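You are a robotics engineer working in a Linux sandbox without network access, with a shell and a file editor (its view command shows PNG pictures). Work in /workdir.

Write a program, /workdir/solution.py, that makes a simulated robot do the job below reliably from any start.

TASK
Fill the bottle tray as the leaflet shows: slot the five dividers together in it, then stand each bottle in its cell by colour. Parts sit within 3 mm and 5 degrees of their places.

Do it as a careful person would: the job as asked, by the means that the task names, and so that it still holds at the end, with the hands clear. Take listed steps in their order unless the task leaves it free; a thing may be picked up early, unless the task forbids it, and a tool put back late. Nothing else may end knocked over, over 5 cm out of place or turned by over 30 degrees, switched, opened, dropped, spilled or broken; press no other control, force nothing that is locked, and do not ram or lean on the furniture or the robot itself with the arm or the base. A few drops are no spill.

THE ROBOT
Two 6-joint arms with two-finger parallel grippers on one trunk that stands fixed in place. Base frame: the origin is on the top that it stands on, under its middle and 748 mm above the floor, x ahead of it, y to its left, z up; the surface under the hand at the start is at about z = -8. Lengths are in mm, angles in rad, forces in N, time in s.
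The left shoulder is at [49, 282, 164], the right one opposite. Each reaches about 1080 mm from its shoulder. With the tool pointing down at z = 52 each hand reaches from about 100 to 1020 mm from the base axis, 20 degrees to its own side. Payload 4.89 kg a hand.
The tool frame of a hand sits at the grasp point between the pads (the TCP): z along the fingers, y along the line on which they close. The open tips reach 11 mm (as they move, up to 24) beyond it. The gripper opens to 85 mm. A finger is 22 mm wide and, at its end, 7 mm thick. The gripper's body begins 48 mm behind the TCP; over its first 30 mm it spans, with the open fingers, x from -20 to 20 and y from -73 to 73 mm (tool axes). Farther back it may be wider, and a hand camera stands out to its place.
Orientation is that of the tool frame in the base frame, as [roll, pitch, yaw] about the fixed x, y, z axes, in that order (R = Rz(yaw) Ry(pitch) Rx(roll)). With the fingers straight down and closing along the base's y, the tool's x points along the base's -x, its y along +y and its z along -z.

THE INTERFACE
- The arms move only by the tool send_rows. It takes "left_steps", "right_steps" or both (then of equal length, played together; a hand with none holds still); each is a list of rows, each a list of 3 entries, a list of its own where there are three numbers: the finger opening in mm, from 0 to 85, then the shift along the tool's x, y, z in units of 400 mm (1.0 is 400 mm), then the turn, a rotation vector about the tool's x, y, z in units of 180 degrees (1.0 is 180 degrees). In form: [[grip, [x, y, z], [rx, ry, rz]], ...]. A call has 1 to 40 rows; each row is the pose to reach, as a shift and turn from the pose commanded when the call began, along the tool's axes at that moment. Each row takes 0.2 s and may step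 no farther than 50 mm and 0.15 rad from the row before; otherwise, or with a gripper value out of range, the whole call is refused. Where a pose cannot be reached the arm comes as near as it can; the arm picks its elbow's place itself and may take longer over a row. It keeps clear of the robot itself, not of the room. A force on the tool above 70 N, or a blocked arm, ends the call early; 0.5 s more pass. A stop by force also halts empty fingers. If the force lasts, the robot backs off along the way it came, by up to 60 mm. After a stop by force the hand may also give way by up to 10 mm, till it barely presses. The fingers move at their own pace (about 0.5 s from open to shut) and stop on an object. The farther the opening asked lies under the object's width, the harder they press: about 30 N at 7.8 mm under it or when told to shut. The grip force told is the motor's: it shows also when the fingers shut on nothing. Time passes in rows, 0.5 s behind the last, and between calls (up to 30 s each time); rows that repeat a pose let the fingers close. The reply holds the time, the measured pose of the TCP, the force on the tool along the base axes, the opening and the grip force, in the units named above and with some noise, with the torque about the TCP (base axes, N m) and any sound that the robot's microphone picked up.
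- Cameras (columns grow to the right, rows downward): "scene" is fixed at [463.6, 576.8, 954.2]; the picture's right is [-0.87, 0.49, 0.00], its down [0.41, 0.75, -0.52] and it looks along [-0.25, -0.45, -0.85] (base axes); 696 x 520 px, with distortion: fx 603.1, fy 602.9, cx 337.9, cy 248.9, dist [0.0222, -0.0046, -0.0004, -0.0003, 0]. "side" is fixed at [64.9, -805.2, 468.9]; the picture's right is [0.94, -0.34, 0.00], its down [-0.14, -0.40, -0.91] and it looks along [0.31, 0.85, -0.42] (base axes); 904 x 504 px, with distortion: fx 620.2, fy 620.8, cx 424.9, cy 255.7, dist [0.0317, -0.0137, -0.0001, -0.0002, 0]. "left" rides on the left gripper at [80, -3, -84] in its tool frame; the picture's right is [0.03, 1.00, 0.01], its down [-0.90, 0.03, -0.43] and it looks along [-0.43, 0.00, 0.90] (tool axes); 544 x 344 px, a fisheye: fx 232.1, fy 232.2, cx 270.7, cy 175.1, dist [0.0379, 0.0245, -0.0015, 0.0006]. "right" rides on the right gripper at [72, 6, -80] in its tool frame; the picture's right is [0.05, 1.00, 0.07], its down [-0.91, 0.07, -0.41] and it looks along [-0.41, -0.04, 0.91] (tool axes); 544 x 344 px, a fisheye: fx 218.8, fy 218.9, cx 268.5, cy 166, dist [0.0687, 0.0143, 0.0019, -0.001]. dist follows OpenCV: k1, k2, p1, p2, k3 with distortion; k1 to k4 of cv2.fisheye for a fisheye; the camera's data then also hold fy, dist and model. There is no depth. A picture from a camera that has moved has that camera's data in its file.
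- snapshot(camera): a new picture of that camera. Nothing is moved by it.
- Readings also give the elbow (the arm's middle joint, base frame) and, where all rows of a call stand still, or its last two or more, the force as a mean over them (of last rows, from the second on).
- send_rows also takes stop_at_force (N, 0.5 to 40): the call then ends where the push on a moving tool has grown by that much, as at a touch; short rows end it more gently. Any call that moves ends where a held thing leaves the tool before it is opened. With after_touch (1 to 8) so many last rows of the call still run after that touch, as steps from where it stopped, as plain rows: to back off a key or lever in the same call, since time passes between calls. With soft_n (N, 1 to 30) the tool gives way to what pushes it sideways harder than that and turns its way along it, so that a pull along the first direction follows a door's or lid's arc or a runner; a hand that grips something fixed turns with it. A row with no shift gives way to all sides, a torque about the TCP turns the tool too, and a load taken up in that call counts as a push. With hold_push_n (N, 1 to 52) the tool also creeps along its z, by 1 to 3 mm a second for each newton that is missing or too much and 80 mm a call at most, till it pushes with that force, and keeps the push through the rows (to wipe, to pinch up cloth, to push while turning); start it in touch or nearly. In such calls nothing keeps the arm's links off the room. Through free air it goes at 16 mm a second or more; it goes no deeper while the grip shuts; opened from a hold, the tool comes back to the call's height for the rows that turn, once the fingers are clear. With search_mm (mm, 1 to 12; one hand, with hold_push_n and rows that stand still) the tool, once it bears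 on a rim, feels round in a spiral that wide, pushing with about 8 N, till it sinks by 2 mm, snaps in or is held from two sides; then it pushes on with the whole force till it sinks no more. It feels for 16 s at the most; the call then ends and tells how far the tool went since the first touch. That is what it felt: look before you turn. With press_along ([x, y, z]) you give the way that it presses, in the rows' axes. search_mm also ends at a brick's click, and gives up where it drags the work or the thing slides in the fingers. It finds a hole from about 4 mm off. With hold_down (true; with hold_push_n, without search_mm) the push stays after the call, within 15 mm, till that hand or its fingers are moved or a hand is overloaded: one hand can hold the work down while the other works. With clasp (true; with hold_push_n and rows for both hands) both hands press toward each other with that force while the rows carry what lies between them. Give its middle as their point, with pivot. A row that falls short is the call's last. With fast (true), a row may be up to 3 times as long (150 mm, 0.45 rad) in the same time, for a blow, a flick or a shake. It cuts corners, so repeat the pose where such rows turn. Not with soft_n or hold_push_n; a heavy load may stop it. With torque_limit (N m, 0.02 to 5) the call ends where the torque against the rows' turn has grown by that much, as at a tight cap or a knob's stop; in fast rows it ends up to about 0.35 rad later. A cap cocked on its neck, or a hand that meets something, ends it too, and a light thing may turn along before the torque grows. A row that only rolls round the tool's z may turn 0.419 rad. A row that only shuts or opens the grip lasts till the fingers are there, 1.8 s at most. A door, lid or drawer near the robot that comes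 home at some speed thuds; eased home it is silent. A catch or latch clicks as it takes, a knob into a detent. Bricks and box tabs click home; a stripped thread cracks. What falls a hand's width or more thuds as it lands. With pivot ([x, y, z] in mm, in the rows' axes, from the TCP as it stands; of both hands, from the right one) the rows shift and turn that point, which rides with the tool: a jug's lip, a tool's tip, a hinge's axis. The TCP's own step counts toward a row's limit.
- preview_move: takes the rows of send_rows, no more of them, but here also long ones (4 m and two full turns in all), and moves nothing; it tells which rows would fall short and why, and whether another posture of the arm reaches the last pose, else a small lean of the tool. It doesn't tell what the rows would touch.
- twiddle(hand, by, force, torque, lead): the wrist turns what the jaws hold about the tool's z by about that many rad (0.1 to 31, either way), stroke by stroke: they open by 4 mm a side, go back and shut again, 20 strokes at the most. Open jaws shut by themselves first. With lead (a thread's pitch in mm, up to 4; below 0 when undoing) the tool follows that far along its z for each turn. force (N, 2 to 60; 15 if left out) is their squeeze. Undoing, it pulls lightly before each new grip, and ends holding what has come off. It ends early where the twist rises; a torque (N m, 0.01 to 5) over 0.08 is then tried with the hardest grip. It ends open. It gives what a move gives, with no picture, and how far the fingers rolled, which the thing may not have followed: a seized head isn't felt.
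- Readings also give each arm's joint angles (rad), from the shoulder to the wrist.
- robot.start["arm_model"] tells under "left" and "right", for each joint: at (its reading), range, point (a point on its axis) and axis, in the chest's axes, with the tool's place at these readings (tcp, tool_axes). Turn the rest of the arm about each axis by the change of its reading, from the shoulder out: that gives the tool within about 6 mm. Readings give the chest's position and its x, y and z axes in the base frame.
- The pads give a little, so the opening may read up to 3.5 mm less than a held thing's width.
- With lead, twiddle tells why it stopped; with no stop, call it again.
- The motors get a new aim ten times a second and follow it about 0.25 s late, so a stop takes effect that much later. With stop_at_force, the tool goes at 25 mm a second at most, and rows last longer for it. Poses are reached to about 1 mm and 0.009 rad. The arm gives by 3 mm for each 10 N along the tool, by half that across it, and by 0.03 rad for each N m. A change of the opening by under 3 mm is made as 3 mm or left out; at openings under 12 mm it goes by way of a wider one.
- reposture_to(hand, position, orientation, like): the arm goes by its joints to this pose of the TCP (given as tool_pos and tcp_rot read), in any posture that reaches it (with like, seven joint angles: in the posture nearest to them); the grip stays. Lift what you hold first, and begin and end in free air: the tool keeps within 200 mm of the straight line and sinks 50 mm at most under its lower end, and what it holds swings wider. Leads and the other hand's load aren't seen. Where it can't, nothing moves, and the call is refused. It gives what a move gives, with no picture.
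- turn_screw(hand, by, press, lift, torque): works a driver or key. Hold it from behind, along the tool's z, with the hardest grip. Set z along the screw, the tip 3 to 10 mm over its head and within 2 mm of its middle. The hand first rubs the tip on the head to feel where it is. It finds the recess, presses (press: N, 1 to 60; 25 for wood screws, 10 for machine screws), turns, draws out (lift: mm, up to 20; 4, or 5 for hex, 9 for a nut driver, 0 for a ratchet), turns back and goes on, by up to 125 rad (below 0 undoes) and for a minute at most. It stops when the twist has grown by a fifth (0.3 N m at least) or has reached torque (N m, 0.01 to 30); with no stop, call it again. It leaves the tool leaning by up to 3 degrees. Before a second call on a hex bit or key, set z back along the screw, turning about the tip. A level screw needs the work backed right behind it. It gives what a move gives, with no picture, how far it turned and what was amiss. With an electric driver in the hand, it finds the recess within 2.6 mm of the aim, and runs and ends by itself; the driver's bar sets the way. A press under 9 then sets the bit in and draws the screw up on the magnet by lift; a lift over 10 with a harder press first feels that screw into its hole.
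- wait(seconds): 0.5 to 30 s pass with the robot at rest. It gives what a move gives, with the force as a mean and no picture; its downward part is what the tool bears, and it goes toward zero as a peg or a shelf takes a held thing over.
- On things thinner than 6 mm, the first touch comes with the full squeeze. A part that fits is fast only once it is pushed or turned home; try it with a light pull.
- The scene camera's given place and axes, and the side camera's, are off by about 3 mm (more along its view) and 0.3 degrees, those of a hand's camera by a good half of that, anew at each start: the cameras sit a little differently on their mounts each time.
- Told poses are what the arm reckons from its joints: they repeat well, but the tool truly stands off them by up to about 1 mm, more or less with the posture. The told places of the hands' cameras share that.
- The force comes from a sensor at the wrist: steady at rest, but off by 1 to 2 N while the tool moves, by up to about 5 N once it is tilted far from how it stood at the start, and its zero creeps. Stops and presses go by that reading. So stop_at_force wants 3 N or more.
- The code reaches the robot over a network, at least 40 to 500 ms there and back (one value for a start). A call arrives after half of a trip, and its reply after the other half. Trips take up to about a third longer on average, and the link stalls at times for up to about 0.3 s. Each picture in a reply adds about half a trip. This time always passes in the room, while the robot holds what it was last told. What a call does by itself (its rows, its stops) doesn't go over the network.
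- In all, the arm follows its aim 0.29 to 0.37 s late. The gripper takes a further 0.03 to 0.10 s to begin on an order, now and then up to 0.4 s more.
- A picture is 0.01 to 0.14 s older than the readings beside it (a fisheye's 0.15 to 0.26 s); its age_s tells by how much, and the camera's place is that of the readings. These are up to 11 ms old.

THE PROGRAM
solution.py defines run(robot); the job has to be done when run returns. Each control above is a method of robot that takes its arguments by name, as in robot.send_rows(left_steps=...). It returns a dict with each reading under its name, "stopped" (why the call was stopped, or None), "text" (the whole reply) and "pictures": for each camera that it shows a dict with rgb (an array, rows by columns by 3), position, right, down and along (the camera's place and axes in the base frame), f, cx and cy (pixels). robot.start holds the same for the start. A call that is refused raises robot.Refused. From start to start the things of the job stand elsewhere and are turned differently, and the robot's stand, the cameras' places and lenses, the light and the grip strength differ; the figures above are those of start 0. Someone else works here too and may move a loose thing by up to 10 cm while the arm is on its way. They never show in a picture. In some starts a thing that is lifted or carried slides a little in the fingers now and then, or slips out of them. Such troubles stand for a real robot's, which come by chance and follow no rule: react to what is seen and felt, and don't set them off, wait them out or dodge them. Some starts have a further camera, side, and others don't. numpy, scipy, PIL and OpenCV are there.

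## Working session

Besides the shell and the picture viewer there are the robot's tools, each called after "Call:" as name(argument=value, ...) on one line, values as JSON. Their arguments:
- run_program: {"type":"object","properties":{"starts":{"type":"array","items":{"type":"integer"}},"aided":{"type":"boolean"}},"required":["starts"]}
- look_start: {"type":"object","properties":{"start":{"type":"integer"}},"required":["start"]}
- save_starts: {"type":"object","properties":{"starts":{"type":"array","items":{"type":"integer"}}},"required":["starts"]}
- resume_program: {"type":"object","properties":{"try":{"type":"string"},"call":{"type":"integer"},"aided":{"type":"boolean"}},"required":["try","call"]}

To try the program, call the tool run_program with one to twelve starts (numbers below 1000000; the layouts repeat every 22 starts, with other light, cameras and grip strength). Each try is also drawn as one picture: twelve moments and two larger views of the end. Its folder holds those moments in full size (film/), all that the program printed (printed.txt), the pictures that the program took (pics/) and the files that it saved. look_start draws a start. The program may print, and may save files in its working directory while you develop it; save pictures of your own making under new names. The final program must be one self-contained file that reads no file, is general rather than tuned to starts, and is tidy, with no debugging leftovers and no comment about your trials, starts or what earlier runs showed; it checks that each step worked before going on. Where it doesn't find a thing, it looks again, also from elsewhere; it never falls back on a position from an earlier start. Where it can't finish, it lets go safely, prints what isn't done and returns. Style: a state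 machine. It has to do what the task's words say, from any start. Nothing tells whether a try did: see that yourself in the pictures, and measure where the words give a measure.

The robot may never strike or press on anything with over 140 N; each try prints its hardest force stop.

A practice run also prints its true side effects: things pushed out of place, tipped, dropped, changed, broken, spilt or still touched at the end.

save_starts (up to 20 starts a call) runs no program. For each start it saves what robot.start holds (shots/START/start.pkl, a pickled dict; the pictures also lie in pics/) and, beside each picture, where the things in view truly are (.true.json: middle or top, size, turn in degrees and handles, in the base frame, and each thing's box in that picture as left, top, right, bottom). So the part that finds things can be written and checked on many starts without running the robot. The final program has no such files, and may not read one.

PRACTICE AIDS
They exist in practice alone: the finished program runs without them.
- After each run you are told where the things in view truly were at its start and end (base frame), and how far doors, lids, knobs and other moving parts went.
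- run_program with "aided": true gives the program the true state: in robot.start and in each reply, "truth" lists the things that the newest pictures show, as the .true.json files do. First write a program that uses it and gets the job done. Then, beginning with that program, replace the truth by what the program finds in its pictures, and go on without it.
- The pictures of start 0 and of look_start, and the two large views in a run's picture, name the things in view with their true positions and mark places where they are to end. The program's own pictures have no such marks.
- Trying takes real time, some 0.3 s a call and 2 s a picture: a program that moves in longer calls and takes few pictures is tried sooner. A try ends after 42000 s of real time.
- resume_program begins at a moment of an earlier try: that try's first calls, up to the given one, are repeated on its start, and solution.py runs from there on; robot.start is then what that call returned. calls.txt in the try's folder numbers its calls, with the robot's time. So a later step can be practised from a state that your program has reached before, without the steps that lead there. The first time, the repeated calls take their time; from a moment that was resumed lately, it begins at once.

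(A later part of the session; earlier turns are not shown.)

Call:
run_program(starts=[467,471,475,476,477,478,479,480,481,482,483,490])

```text
start 467: the program ran to its end; ended at 978 s after 650 calls; force stops 0; side effects: none; picture: runs/037_start467/film.png
truly, at the start (base frame, mm): bottle tray middle [253.0, -36.0, 19.0], turned -79.0 degrees; long divider middle [194.0, 224.0, 31.0], turned -1.0 degrees; short divider middle [201.0, 296.0, 39.0], turned 180.0 degrees; short divider middle [201.0, 260.0, 39.0], turned 179.0 degrees; short divider middle [201.0, 188.0, 39.0], turned 180.0 degrees; short divider middle [201.0, 152.0, 39.0], turned 180.0 degrees; floor polish bottle middle [542.0, -185.0, 48.0], turned -57.0 degrees; floor polish bottle middle [428.0, -179.0, 48.0], turned -16.0 degrees; lemon oil bottle middle [90.0, -176.0, 48.0], turned -136.0 degrees; lemon oil bottle middle [343.0, -302.0, 48.0], turned 22.0 degrees; pine wash bottle middle [397.0, -362.0, 48.0], turned 11.0 degrees; pine wash bottle middle [213.0, -364.0, 48.0], turned -142.0 degrees; rinse aid bottle middle [487.0, -359.0, 48.0], turned 10.0 degrees; rinse aid bottle middle [263.0, -523.0, 48.0], turned 38.0 degrees; silver dip bottle middle [438.0, -257.0, 48.0], turned -67.0 degrees; silver dip bottle middle [337.0, -200.0, 48.0], turned 74.0 degrees
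truly, at the end (base frame, mm): bottle tray middle [197.0, -28.0, 19.0], turned -79.0 degrees; long divider middle [197.0, -28.0, 27.0], turned -79.0 degrees; short divider middle [183.0, 43.0, 35.0], turned -168.0 degrees; short divider middle [193.0, -4.0, 35.0], turned -168.0 degrees; short divider middle [202.0, -51.0, 35.0], turned -168.0 degrees; short divider middle [211.0, -98.0, 35.0], turned -169.0 degrees; floor polish bottle middle [153.0, 61.0, 52.0], turned -1.0 degrees; floor polish bottle middle [202.0, 71.0, 52.0], turned 18.0 degrees; lemon oil bottle middle [212.0, 24.0, 52.0], turned -102.0 degrees; lemon oil bottle middle [164.0, 16.0, 52.0], turned 75.0 degrees; pine wash bottle middle [173.0, -35.0, 52.0], turned 90.0 degrees; pine wash bottle middle [220.0, -21.0, 52.0], turned -66.0 degrees; rinse aid bottle middle [183.0, -80.0, 52.0], turned 67.0 degrees; rinse aid bottle middle [230.0, -70.0, 52.0], turned 152.0 degrees; silver dip bottle middle [193.0, -126.0, 52.0], turned -33.0 degrees; silver dip bottle middle [240.0, -116.0, 52.0], turned 108.0 degrees
feel: the tray's floor was not felt where it was seen
carry: stopped in row 11 (right hand): the held thing left the tool; the commanded pose is now the measured one
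The tray is filled.

start 471: the program ran to its end; ended at 599 s after 438 calls; force stops 0; side effects: none; picture: runs/037_start471/film.png
truly, at the start (base frame, mm): bottle tray middle [298.0, 1070.0, 22.0], turned 45.0 degrees; long divider middle [320.0, 1359.0, 34.0], turned 1.0 degrees; short divider middle [318.0, 1431.0, 42.0], turned -179.0 degrees; short divider middle [319.0, 1395.0, 42.0], turned 2.0 degrees; short divider middle [320.0, 1323.0, 42.0], turned -179.0 degrees; short divider middle [321.0, 1287.0, 42.0], turned -179.0 degrees; floor polish bottle middle [185.0, 850.0, 51.0], turned -162.0 degrees; floor polish bottle middle [123.0, 945.0, 51.0], turned -175.0 degrees; lemon oil bottle middle [304.0, 930.0, 51.0], turned 5.0 degrees; lemon oil bottle middle [271.0, 762.0, 51.0], turned 6.0 degrees; pine wash bottle middle [380.0, 839.0, 51.0], turned -82.0 degrees; pine wash bottle middle [68.0, 846.0, 51.0], turned -4.0 degrees; rinse aid bottle middle [160.0, 676.0, 51.0], turned 162.0 degrees; rinse aid bottle middle [217.0, 923.0, 51.0], turned 45.0 degrees; silver dip bottle middle [433.0, 888.0, 51.0], turned 12.0 degrees; silver dip bottle middle [252.0, 684.0, 51.0], turned -178.0 degrees
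truly, at the end (base frame, mm): bottle tray middle [293.0, 1075.0, 22.0], turned 45.0 degrees; long divider middle [294.0, 1075.0, 30.0], turned 45.0 degrees; short divider middle [324.0, 1465.0, 15.0], turned -179.0 degrees; short divider middle [277.0, 1058.0, 38.0], turned -45.0 degrees; short divider middle [311.0, 1092.0, 38.0], turned 135.0 degrees; short divider middle [345.0, 1126.0, 38.0], turned 135.0 degrees; floor polish bottle middle [185.0, 850.0, 51.0], turned -162.0 degrees; floor polish bottle middle [123.0, 945.0, 51.0], turned -175.0 degrees; lemon oil bottle middle [304.0, 930.0, 51.0], turned 5.0 degrees; lemon oil bottle middle [271.0, 762.0, 51.0], turned 6.0 degrees; pine wash bottle middle [380.0, 839.0, 51.0], turned -82.0 degrees; pine wash bottle middle [68.0, 846.0, 51.0], turned -4.0 degrees; rinse aid bottle middle [160.0, 676.0, 51.0], turned 162.0 degrees; rinse aid bottle middle [217.0, 923.0, 51.0], turned 45.0 degrees; silver dip bottle middle [433.0, 888.0, 51.0], turned 12.0 degrees; silver dip bottle middle [252.0, 684.0, 51.0], turned -178.0 degrees
approach: the short divider is not where it was
approach: the short divider is not where it was
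drag: no grip could take the short divider as it lay
drag: no grip could take the short divider as it lay
drag: no grip could take the short divider as it lay
drag: no grip could take the short divider as it lay
drag: no grip could take the short divider as it lay
drag: no grip could take the short divider as it lay
Not in place: short divider, red bottle, yellow bottle, green bottle, blue bottle, white bottle, red bottle, yellow bottle, green bottle, blue bottle, white bottle

start 475: the program ran to its end; ended at 1245 s after 672 calls; force stops 0; side effects: none; picture: runs/037_start475/film.png
truly, at the start (base frame, mm): bottle tray middle [343.0, 4.0, 17.0], turned 92.0 degrees; long divider middle [327.0, 344.0, 29.0], turned 8.0 degrees; short divider middle [318.0, 415.0, 37.0], turned -172.0 degrees; short divider middle [323.0, 380.0, 37.0], turned -172.0 degrees; short divider middle [332.0, 308.0, 37.0], turned -172.0 degrees; short divider middle [337.0, 273.0, 37.0], turned -172.0 degrees; floor polish bottle middle [204.0, -414.0, 46.0], turned -107.0 degrees; floor polish bottle middle [367.0, -249.0, 46.0], turned 104.0 degrees; lemon oil bottle middle [153.0, -54.0, 46.0], turned 82.0 degrees; lemon oil bottle middle [592.0, -170.0, 46.0], turned 168.0 degrees; pine wash bottle middle [493.0, -295.0, 46.0], turned -27.0 degrees; pine wash bottle middle [482.0, -364.0, 46.0], turned -19.0 degrees; rinse aid bottle middle [257.0, -215.0, 46.0], turned -4.0 degrees; rinse aid bottle middle [287.0, -316.0, 46.0], turned -91.0 degrees; silver dip bottle middle [328.0, -167.0, 46.0], turned -165.0 degrees; silver dip bottle middle [155.0, -318.0, 46.0], turned -93.0 degrees
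truly, at the end (base frame, mm): bottle tray middle [343.0, 3.0, 17.0], turned 92.0 degrees; long divider middle [343.0, 3.0, 25.0], turned -89.0 degrees; short divider middle [341.0, 75.0, 33.0], turned 1.0 degrees; short divider middle [343.0, 27.0, 33.0], turned 1.0 degrees; short divider middle [344.0, -21.0, 33.0], turned -178.0 degrees; short divider middle [345.0, -69.0, 33.0], turned -178.0 degrees; floor polish bottle middle [365.0, 99.0, 50.0], turned -38.0 degrees; floor polish bottle middle [317.0, 100.0, 50.0], turned 150.0 degrees; lemon oil bottle middle [366.0, 52.0, 50.0], turned 62.0 degrees; lemon oil bottle middle [318.0, 50.0, 50.0], turned -168.0 degrees; pine wash bottle middle [319.0, 1.0, 50.0], turned 12.0 degrees; pine wash bottle middle [367.0, 3.0, 50.0], turned 33.0 degrees; rinse aid bottle middle [319.0, -45.0, 50.0], turned 20.0 degrees; rinse aid bottle middle [368.0, -44.0, 50.0], turned -44.0 degrees; silver dip bottle middle [324.0, -94.0, 50.0], turned -142.0 degrees; silver dip bottle middle [371.0, -93.0, 50.0], turned -69.0 degrees
lift: stopped in row 4 (right hand): the held thing left the tool; the commanded pose is now the measured one
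carry: stopped in row 4 (right hand): the held thing left the tool; the commanded pose is now the measured one
The tray is filled.

start 476: the program ran to its end; ended at 819 s after 516 calls; force stops 0; side effects: none; picture: runs/037_start476/film.png
truly, at the start (base frame, mm): bottle tray middle [219.0, 51.0, 18.0], turned 169.0 degrees; long divider middle [371.0, 375.0, 30.0], turned -7.0 degrees; short divider middle [380.0, 446.0, 38.0], turned 173.0 degrees; short divider middle [375.0, 410.0, 38.0], turned 173.0 degrees; short divider middle [366.0, 339.0, 38.0], turned 173.0 degrees; short divider middle [362.0, 303.0, 38.0], turned 173.0 degrees; floor polish bottle middle [558.0, -171.0, 47.0], turned -122.0 degrees; floor polish bottle middle [449.0, -207.0, 47.0], turned -169.0 degrees; lemon oil bottle middle [428.0, -83.0, 47.0], turned -9.0 degrees; lemon oil bottle middle [272.0, -204.0, 47.0], turned 21.0 degrees; pine wash bottle middle [417.0, -344.0, 47.0], turned -70.0 degrees; pine wash bottle middle [326.0, -142.0, 47.0], turned 176.0 degrees; rinse aid bottle middle [180.0, -135.0, 47.0], turned 56.0 degrees; rinse aid bottle middle [354.0, -352.0, 47.0], turned 9.0 degrees; silver dip bottle middle [385.0, -127.0, 47.0], turned -1.0 degrees; silver dip bottle middle [272.0, -380.0, 47.0], turned -77.0 degrees
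truly, at the end (base frame, mm): bottle tray middle [220.0, 50.0, 18.0], turned 169.0 degrees; long divider middle [220.0, 50.0, 26.0], turned -11.0 degrees; short divider middle [244.0, 45.0, 34.0], turned 78.0 degrees; short divider middle [150.0, 64.0, 34.0], turned 79.0 degrees; short divider middle [197.0, 55.0, 34.0], turned 79.0 degrees; short divider middle [291.0, 36.0, 34.0], turned 79.0 degrees; floor polish bottle middle [121.0, 46.0, 51.0], turned -88.0 degrees; floor polish bottle middle [131.0, 93.0, 51.0], turned -113.0 degrees; lemon oil bottle middle [169.0, 36.0, 51.0], turned 24.0 degrees; lemon oil bottle middle [178.0, 84.0, 51.0], turned 55.0 degrees; pine wash bottle middle [225.0, 74.0, 51.0], turned -14.0 degrees; pine wash bottle middle [216.0, 25.0, 51.0], turned -151.0 degrees; rinse aid bottle middle [264.0, 18.0, 51.0], turned 67.0 degrees; rinse aid bottle middle [271.0, 64.0, 51.0], turned 66.0 degrees; silver dip bottle middle [310.0, 7.0, 51.0], turned 10.0 degrees; silver dip bottle middle [320.0, 55.0, 51.0], turned 1.0 degrees
The tray is filled.

start 477: the program ran to its end; ended at 930 s after 587 calls; force stops 0; side effects: none; picture: runs/037_start477/film.png
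truly, at the start (base frame, mm): bottle tray middle [294.0, 61.0, 20.0], turned -105.0 degrees; long divider middle [348.0, 299.0, 32.0], turned 2.0 degrees; short divider middle [345.0, 371.0, 40.0], turned -178.0 degrees; short divider middle [347.0, 335.0, 40.0], turned -178.0 degrees; short divider middle [350.0, 263.0, 40.0], turned -178.0 degrees; short divider middle [351.0, 227.0, 40.0], turned -178.0 degrees; floor polish bottle middle [258.0, -134.0, 49.0], turned 21.0 degrees; floor polish bottle middle [124.0, -211.0, 49.0], turned -144.0 degrees; lemon oil bottle middle [452.0, -168.0, 49.0], turned 176.0 degrees; lemon oil bottle middle [466.0, -275.0, 49.0], turned 132.0 degrees; pine wash bottle middle [112.0, -29.0, 49.0], turned 90.0 degrees; pine wash bottle middle [270.0, -263.0, 49.0], turned -23.0 degrees; rinse aid bottle middle [387.0, -247.0, 49.0], turned 18.0 degrees; rinse aid bottle middle [198.0, -223.0, 49.0], turned 8.0 degrees; silver dip bottle middle [266.0, -333.0, 49.0], turned 44.0 degrees; silver dip bottle middle [392.0, -27.0, 49.0], turned 11.0 degrees
truly, at the end (base frame, mm): bottle tray middle [294.0, 60.0, 20.0], turned -105.0 degrees; long divider middle [294.0, 60.0, 28.0], turned -105.0 degrees; short divider middle [313.0, 129.0, 36.0], turned 165.0 degrees; short divider middle [301.0, 83.0, 36.0], turned 165.0 degrees; short divider middle [288.0, 37.0, 36.0], turned 165.0 degrees; short divider middle [276.0, -10.0, 36.0], turned 165.0 degrees; floor polish bottle middle [295.0, 160.0, 53.0], turned 28.0 degrees; floor polish bottle middle [342.0, 147.0, 53.0], turned -114.0 degrees; lemon oil bottle middle [283.0, 112.0, 53.0], turned -33.0 degrees; lemon oil bottle middle [330.0, 100.0, 53.0], turned -176.0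 degrees; pine wash bottle middle [271.0, 66.0, 53.0], turned 75.0 degrees; pine wash bottle middle [317.0, 53.0, 53.0], turned 25.0 degrees; rinse aid bottle middle [259.0, 21.0, 53.0], turned 47.0 degrees; rinse aid bottle middle [305.0, 7.0, 53.0], turned 16.0 degrees; silver dip bottle middle [293.0, -39.0, 53.0], turned 97.0 degrees; silver dip bottle middle [246.0, -26.0, 53.0], turned 19.0 degrees
carry: stopped in row 9 (right hand): the held thing left the tool; the commanded pose is now the measured one
The tray is filled.

start 478: the program ran to its end; ended at 1861 s after 1102 calls; force stops 0; side effects: none; picture: runs/037_start478/film.png
truly, at the start (base frame, mm): bottle tray middle [231.0, 153.0, 14.0], turned -7.0 degrees; long divider middle [301.0, 353.0, 26.0], turned 21.0 degrees; short divider middle [275.0, 421.0, 34.0], turned -159.0 degrees; short divider middle [288.0, 387.0, 34.0], turned -159.0 degrees; short divider middle [314.0, 320.0, 34.0], turned -159.0 degrees; short divider middle [327.0, 286.0, 34.0], turned -159.0 degrees; floor polish bottle middle [24.0, -198.0, 43.0], turned -30.0 degrees; floor polish bottle middle [133.0, -76.0, 43.0], turned -38.0 degrees; lemon oil bottle middle [382.0, -27.0, 43.0], turned -93.0 degrees; lemon oil bottle middle [11.0, -91.0, 43.0], turned -125.0 degrees; pine wash bottle middle [206.0, -306.0, 43.0], turned -63.0 degrees; pine wash bottle middle [256.0, -130.0, 43.0], turned -93.0 degrees; rinse aid bottle middle [309.0, -212.0, 43.0], turned 54.0 degrees; rinse aid bottle middle [313.0, -277.0, 43.0], turned 21.0 degrees; silver dip bottle middle [388.0, -198.0, 43.0], turned -9.0 degrees; silver dip bottle middle [264.0, -370.0, 43.0], turned 12.0 degrees
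truly, at the end (base frame, mm): bottle tray middle [231.0, 153.0, 14.0], turned -7.0 degrees; long divider middle [231.0, 152.0, 22.0], turned -7.0 degrees; short divider middle [159.0, 161.0, 30.0], turned 83.0 degrees; short divider middle [207.0, 155.0, 30.0], turned 83.0 degrees; short divider middle [302.0, 144.0, 30.0], turned 83.0 degrees; short divider middle [255.0, 150.0, 30.0], turned 83.0 degrees; floor polish bottle middle [139.0, 188.0, 47.0], turned -15.0 degrees; floor polish bottle middle [133.0, 141.0, 47.0], turned -22.0 degrees; lemon oil bottle middle [187.0, 182.0, 47.0], turned -78.0 degrees; lemon oil bottle middle [180.0, 135.0, 47.0], turned -106.0 degrees; pine wash bottle middle [235.0, 176.0, 47.0], turned -3.0 degrees; pine wash bottle middle [228.0, 127.0, 47.0], turned -77.0 degrees; rinse aid bottle middle [276.0, 122.0, 47.0], turned 93.0 degrees; rinse aid bottle middle [282.0, 171.0, 47.0], turned 81.0 degrees; silver dip bottle middle [323.0, 118.0, 47.0], turned 29.0 degrees; silver dip bottle middle [329.0, 163.0, 47.0], turned 95.0 degrees
carry: stopped in row 5 (left hand): the held thing left the tool; the commanded pose is now the measured one
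carry: stopped in row 5 (right hand): the held thing left the tool; the commanded pose is now the measured one
put_down: the yellow bottle had to be put down
put_down: the yellow bottle had to be put down
put_down: the yellow bottle had to be put down
put_down: the yellow bottle had to be put down
put_down: the yellow bottle had to be put down
put_down: the yellow bottle had to be put down
put_down: the yellow bottle had to be put down
The tray is filled.

start 479: the program ran to its end; ended at 826 s after 530 calls; force stops 0; side effects: none; picture: runs/037_start479/film.png
truly, at the start (base frame, mm): bottle tray middle [322.0, 47.0, 19.0], turned -69.0 degrees; long divider middle [414.0, 309.0, 31.0], turned -36.0 degrees; short divider middle [454.0, 370.0, 39.0], turned 144.0 degrees; short divider middle [432.0, 341.0, 39.0], turned 144.0 degrees; short divider middle [390.0, 282.0, 39.0], turned 144.0 degrees; short divider middle [369.0, 253.0, 39.0], turned 144.0 degrees; floor polish bottle middle [497.0, -307.0, 48.0], turned -5.0 degrees; floor polish bottle middle [386.0, -178.0, 48.0], turned 88.0 degrees; lemon oil bottle middle [574.0, -200.0, 48.0], turned -154.0 degrees; lemon oil bottle middle [171.0, -290.0, 48.0], turned -66.0 degrees; pine wash bottle middle [464.0, -120.0, 48.0], turned -173.0 degrees; pine wash bottle middle [238.0, -123.0, 48.0], turned 165.0 degrees; rinse aid bottle middle [129.0, -77.0, 48.0], turned 93.0 degrees; rinse aid bottle middle [262.0, -389.0, 48.0], turned -127.0 degrees; silver dip bottle middle [437.0, -258.0, 48.0], turned 37.0 degrees; silver dip bottle middle [261.0, -241.0, 48.0], turned -21.0 degrees
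truly, at the end (base frame, mm): bottle tray middle [324.0, 45.0, 19.0], turned -70.0 degrees; long divider middle [323.0, 44.0, 27.0], turned -70.0 degrees; short divider middle [348.0, -24.0, 35.0], turned 20.0 degrees; short divider middle [332.0, 21.0, 35.0], turned 20.0 degrees; short divider middle [315.0, 67.0, 35.0], turned -160.0 degrees; short divider middle [299.0, 112.0, 35.0], turned -160.0 degrees; floor polish bottle middle [267.0, 127.0, 52.0], turned 60.0 degrees; floor polish bottle middle [313.0, 143.0, 52.0], turned 131.0 degrees; lemon oil bottle middle [284.0, 83.0, 52.0], turned -107.0 degrees; lemon oil bottle middle [330.0, 99.0, 52.0], turned -46.0 degrees; pine wash bottle middle [300.0, 37.0, 52.0], turned -130.0 degrees; pine wash bottle middle [347.0, 54.0, 52.0], turned -174.0 degrees; rinse aid bottle middle [318.0, -9.0, 52.0], turned 68.0 degrees; rinse aid bottle middle [364.0, 9.0, 52.0], turned -61.0 degrees; silver dip bottle middle [334.0, -53.0, 52.0], turned 77.0 degrees; silver dip bottle middle [380.0, -36.0, 52.0], turned -1.0 degrees
The tray is filled.

start 480: the program ran to its end; ended at 945 s after 642 calls; force stops 0; side effects: none; picture: runs/037_start480/film.png
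truly, at the start (base frame, mm): bottle tray middle [312.0, 59.0, 16.0], turned -86.0 degrees; long divider middle [247.0, 313.0, 28.0], turned 43.0 degrees; short divider middle [198.0, 365.0, 36.0], turned -137.0 degrees; short divider middle [223.0, 339.0, 36.0], turned -137.0 degrees; short divider middle [272.0, 286.0, 36.0], turned -137.0 degrees; short divider middle [296.0, 260.0, 36.0], turned -137.0 degrees; floor polish bottle middle [477.0, -206.0, 45.0], turned -3.0 degrees; floor polish bottle middle [314.0, -184.0, 45.0], turned 86.0 degrees; lemon oil bottle middle [556.0, -198.0, 45.0], turned -143.0 degrees; lemon oil bottle middle [265.0, -368.0, 45.0], turned 168.0 degrees; pine wash bottle middle [392.0, -255.0, 45.0], turned -67.0 degrees; pine wash bottle middle [435.0, -48.0, 45.0], turned -51.0 degrees; rinse aid bottle middle [104.0, -71.0, 45.0], turned 34.0 degrees; rinse aid bottle middle [531.0, -145.0, 45.0], turned -120.0 degrees; silver dip bottle middle [391.0, -368.0, 45.0], turned 1.0 degrees; silver dip bottle middle [401.0, -117.0, 45.0], turned 113.0 degrees
truly, at the end (base frame, mm): bottle tray middle [223.0, 55.0, 16.0], turned -86.0 degrees; long divider middle [223.0, 54.0, 24.0], turned 94.0 degrees; short divider middle [218.0, 126.0, 32.0], turned -176.0 degrees; short divider middle [221.0, 78.0, 32.0], turned -176.0 degrees; short divider middle [224.0, 30.0, 32.0], turned -176.0 degrees; short divider middle [228.0, -18.0, 32.0], turned -176.0 degrees; floor polish bottle middle [192.0, 149.0, 49.0], turned 46.0 degrees; floor polish bottle middle [241.0, 153.0, 49.0], turned 135.0 degrees; lemon oil bottle middle [196.0, 101.0, 49.0], turned -72.0 degrees; lemon oil bottle middle [245.0, 103.0, 49.0], turned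 -98.0 degrees; pine wash bottle middle [247.0, 55.0, 49.0], turned -18.0 degrees; pine wash bottle middle [198.0, 53.0, 49.0], turned -25.0 degrees; rinse aid bottle middle [250.0, 9.0, 49.0], turned 16.0 degrees; rinse aid bottle middle [202.0, 5.0, 49.0], turned -93.0 degrees; silver dip bottle middle [253.0, -40.0, 49.0], turned 72.0 degrees; silver dip bottle middle [205.0, -42.0, 49.0], turned 139.0 degrees
calibrate: the pictures do not agree on where the tray is
The tray is filled.

start 481: the program ran to its end; ended at 828 s after 548 calls; force stops 0; side effects: none; picture: runs/037_start481/film.png
truly, at the start (base frame, mm): bottle tray middle [207.0, 91.0, 22.0], turned -87.0 degrees; long divider middle [240.0, 369.0, 34.0], turned 33.0 degrees; short divider middle [201.0, 429.0, 42.0], turned -147.0 degrees; short divider middle [220.0, 399.0, 42.0], turned -147.0 degrees; short divider middle [259.0, 338.0, 42.0], turned -147.0 degrees; short divider middle [278.0, 308.0, 42.0], turned -147.0 degrees; floor polish bottle middle [336.0, -77.0, 51.0], turned 3.0 degrees; floor polish bottle middle [397.0, -158.0, 51.0], turned 26.0 degrees; lemon oil bottle middle [275.0, -245.0, 51.0], turned 85.0 degrees; lemon oil bottle middle [66.0, -120.0, 51.0], turned 7.0 degrees; pine wash bottle middle [223.0, -290.0, 51.0], turned -5.0 degrees; pine wash bottle middle [255.0, -146.0, 51.0], turned 138.0 degrees; rinse aid bottle middle [342.0, -334.0, 51.0], turned -150.0 degrees; rinse aid bottle middle [436.0, -222.0, 51.0], turned 168.0 degrees; silver dip bottle middle [362.0, 34.0, 51.0], turned 69.0 degrees; silver dip bottle middle [339.0, -184.0, 51.0], turned 2.0 degrees
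truly, at the end (base frame, mm): bottle tray middle [207.0, 90.0, 22.0], turned -86.0 degrees; long divider middle [208.0, 90.0, 30.0], turned 94.0 degrees; short divider middle [203.0, 162.0, 38.0], turned 4.0 degrees; short divider middle [206.0, 114.0, 38.0], turned -176.0 degrees; short divider middle [209.0, 66.0, 38.0], turned -176.0 degrees; short divider middle [213.0, 18.0, 38.0], turned -176.0 degrees; floor polish bottle middle [176.0, 186.0, 55.0], turned 29.0 degrees; floor polish bottle middle [225.0, 189.0, 55.0], turned 75.0 degrees; lemon oil bottle middle [229.0, 141.0, 55.0], turned 133.0 degrees; lemon oil bottle middle [180.0, 138.0, 55.0], turned 11.0 degrees; pine wash bottle middle [230.0, 91.0, 55.0], turned 67.0 degrees; pine wash bottle middle [183.0, 89.0, 55.0], turned 165.0 degrees; rinse aid bottle middle [235.0, 43.0, 55.0], turned -78.0 degrees; rinse aid bottle middle [186.0, 42.0, 55.0], turned -143.0 degrees; silver dip bottle middle [190.0, -7.0, 55.0], turned 51.0 degrees; silver dip bottle middle [240.0, -3.0, 55.0], turned 28.0 degrees
The tray is filled.

start 482: the program ran to its end; ended at 861 s after 563 calls; force stops 0; side effects: none; picture: runs/037_start482/film.png
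truly, at the start (base frame, mm): bottle tray middle [337.0, -18.0, 22.0], turned -89.0 degrees; long divider middle [306.0, 262.0, 34.0], turned 12.0 degrees; short divider middle [290.0, 332.0, 42.0], turned -168.0 degrees; short divider middle [298.0, 297.0, 42.0], turned -167.0 degrees; short divider middle [313.0, 227.0, 42.0], turned -168.0 degrees; short divider middle [321.0, 192.0, 42.0], turned -168.0 degrees; floor polish bottle middle [474.0, -275.0, 51.0], turned -26.0 degrees; floor polish bottle middle [398.0, -222.0, 51.0], turned -179.0 degrees; lemon oil bottle middle [314.0, -224.0, 51.0], turned -21.0 degrees; lemon oil bottle middle [476.0, -178.0, 51.0], turned 68.0 degrees; pine wash bottle middle [237.0, -393.0, 51.0], turned 116.0 degrees; pine wash bottle middle [195.0, -165.0, 51.0], turned 146.0 degrees; rinse aid bottle middle [293.0, -308.0, 51.0], turned -60.0 degrees; rinse aid bottle middle [364.0, -402.0, 51.0], turned -77.0 degrees; silver dip bottle middle [215.0, -320.0, 51.0], turned 27.0 degrees; silver dip bottle middle [222.0, -67.0, 51.0], turned 6.0 degrees
truly, at the end (base frame, mm): bottle tray middle [386.0, -58.0, 22.0], turned -89.0 degrees; long divider middle [386.0, -58.0, 30.0], turned -89.0 degrees; short divider middle [384.0, 14.0, 38.0], turned -178.0 degrees; short divider middle [385.0, -34.0, 38.0], turned -179.0 degrees; short divider middle [386.0, -82.0, 38.0], turned -178.0 degrees; short divider middle [387.0, -130.0, 38.0], turned -178.0 degrees; floor polish bottle middle [358.0, 37.0, 55.0], turned 17.0 degrees; floor polish bottle middle [409.0, 39.0, 55.0], turned -156.0 degrees; lemon oil bottle middle [408.0, -10.0, 55.0], turned 3.0 degrees; lemon oil bottle middle [360.0, -11.0, 55.0], turned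 92.0 degrees; pine wash bottle middle [409.0, -58.0, 55.0], turned 163.0 degrees; pine wash bottle middle [360.0, -58.0, 55.0], turned 147.0 degrees; rinse aid bottle middle [411.0, -105.0, 55.0], turned -14.0 degrees; rinse aid bottle middle [361.0, -106.0, 55.0], turned -31.0 degrees; silver dip bottle middle [411.0, -153.0, 55.0], turned 51.0 degrees; silver dip bottle middle [364.0, -154.0, 55.0], turned -15.0 degrees
feel: the tray's floor was not felt where it was seen
The tray is filled.

start 483: the program ran to its end; ended at 820 s after 540 calls; force stops 0; side effects: none; picture: runs/037_start483/film.png
truly, at the start (base frame, mm): bottle tray middle [309.0, 5.0, 19.0], turned -63.0 degrees; long divider middle [273.0, 285.0, 31.0], turned -7.0 degrees; short divider middle [283.0, 357.0, 39.0], turned 173.0 degrees; short divider middle [278.0, 321.0, 39.0], turned 173.0 degrees; short divider middle [269.0, 250.0, 39.0], turned 173.0 degrees; short divider middle [264.0, 214.0, 39.0], turned -7.0 degrees; floor polish bottle middle [447.0, -320.0, 48.0], turned 101.0 degrees; floor polish bottle middle [663.0, -180.0, 48.0], turned 8.0 degrees; lemon oil bottle middle [270.0, -234.0, 48.0], turned 121.0 degrees; lemon oil bottle middle [377.0, -341.0, 48.0], turned 58.0 degrees; pine wash bottle middle [484.0, -246.0, 48.0], turned 24.0 degrees; pine wash bottle middle [370.0, -230.0, 48.0], turned -141.0 degrees; rinse aid bottle middle [193.0, -294.0, 48.0], turned 22.0 degrees; rinse aid bottle middle [297.0, -321.0, 48.0], turned 17.0 degrees; silver dip bottle middle [463.0, -140.0, 48.0], turned 103.0 degrees; silver dip bottle middle [295.0, -393.0, 48.0], turned -37.0 degrees
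truly, at the end (base frame, mm): bottle tray middle [310.0, 4.0, 19.0], turned -63.0 degrees; long divider middle [310.0, 4.0, 27.0], turned -63.0 degrees; short divider middle [278.0, 68.0, 35.0], turned 27.0 degrees; short divider middle [300.0, 25.0, 35.0], turned 27.0 degrees; short divider middle [321.0, -18.0, 35.0], turned -153.0 degrees; short divider middle [343.0, -61.0, 35.0], turned 27.0 degrees; floor polish bottle middle [288.0, 101.0, 52.0], turned 173.0 degrees; floor polish bottle middle [246.0, 80.0, 52.0], turned 36.0 degrees; lemon oil bottle middle [311.0, 58.0, 52.0], turned 148.0 degrees; lemon oil bottle middle [268.0, 36.0, 52.0], turned 107.0 degrees; pine wash bottle middle [288.0, -9.0, 52.0], turned 73.0 degrees; pine wash bottle middle [332.0, 15.0, 52.0], turned -92.0 degrees; rinse aid bottle middle [354.0, -29.0, 52.0], turned 48.0 degrees; rinse aid bottle middle [310.0, -51.0, 52.0], turned 65.0 degrees; silver dip bottle middle [333.0, -93.0, 52.0], turned 129.0 degrees; silver dip bottle middle [376.0, -70.0, 52.0], turned 12.0 degrees
The tray is filled.

start 490: the program ran to its end; ended at 991 s after 642 calls; force stops 0; side effects: none; picture: runs/037_start490/film.png
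truly, at the start (base frame, mm): bottle tray middle [299.0, 44.0, 16.0], turned -87.0 degrees; long divider middle [283.0, 299.0, 28.0], turned -35.0 degrees; short divider middle [324.0, 358.0, 36.0], turned 145.0 degrees; short divider middle [303.0, 329.0, 36.0], turned 145.0 degrees; short divider middle [262.0, 269.0, 36.0], turned 145.0 degrees; short divider middle [242.0, 240.0, 36.0], turned 145.0 degrees; floor polish bottle middle [362.0, -138.0, 45.0], turned 8.0 degrees; floor polish bottle middle [216.0, -152.0, 45.0], turned 123.0 degrees; lemon oil bottle middle [437.0, -62.0, 45.0], turned -51.0 degrees; lemon oil bottle middle [292.0, -122.0, 45.0], turned -18.0 degrees; pine wash bottle middle [256.0, -288.0, 45.0], turned -147.0 degrees; pine wash bottle middle [294.0, -187.0, 45.0], turned 101.0 degrees; rinse aid bottle middle [363.0, -239.0, 45.0], turned 175.0 degrees; rinse aid bottle middle [109.0, -177.0, 45.0], turned 73.0 degrees; silver dip bottle middle [129.0, -309.0, 45.0], turned 107.0 degrees; silver dip bottle middle [337.0, -427.0, 45.0], turned 123.0 degrees
truly, at the end (base frame, mm): bottle tray middle [216.0, 34.0, 16.0], turned -85.0 degrees; long divider middle [216.0, 34.0, 24.0], turned -85.0 degrees; short divider middle [222.0, -38.0, 32.0], turned 5.0 degrees; short divider middle [218.0, 10.0, 32.0], turned -174.0 degrees; short divider middle [209.0, 105.0, 32.0], turned 6.0 degrees; short divider middle [214.0, 57.0, 32.0], turned 5.0 degrees; floor polish bottle middle [183.0, 127.0, 49.0], turned 37.0 degrees; floor polish bottle middle [230.0, 133.0, 49.0], turned 152.0 degrees; lemon oil bottle middle [188.0, 80.0, 49.0], turned -23.0 degrees; lemon oil bottle middle [235.0, 84.0, 49.0], turned 14.0 degrees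; pine wash bottle middle [240.0, 37.0, 49.0], turned -96.0 degrees; pine wash bottle middle [192.0, 31.0, 49.0], turned 129.0 degrees; rinse aid bottle middle [197.0, -17.0, 49.0], turned -135.0 degrees; rinse aid bottle middle [244.0, -11.0, 49.0], turned 102.0 degrees; silver dip bottle middle [249.0, -60.0, 49.0], turned 112.0 degrees; silver dip bottle middle [201.0, -63.0, 49.0], turned -164.0 degrees
calibrate: the pictures do not agree on where the tray is
carry: stopped in row 5 (left hand): the held thing left the tool; the commanded pose is now the measured one
The tray is filled.
```

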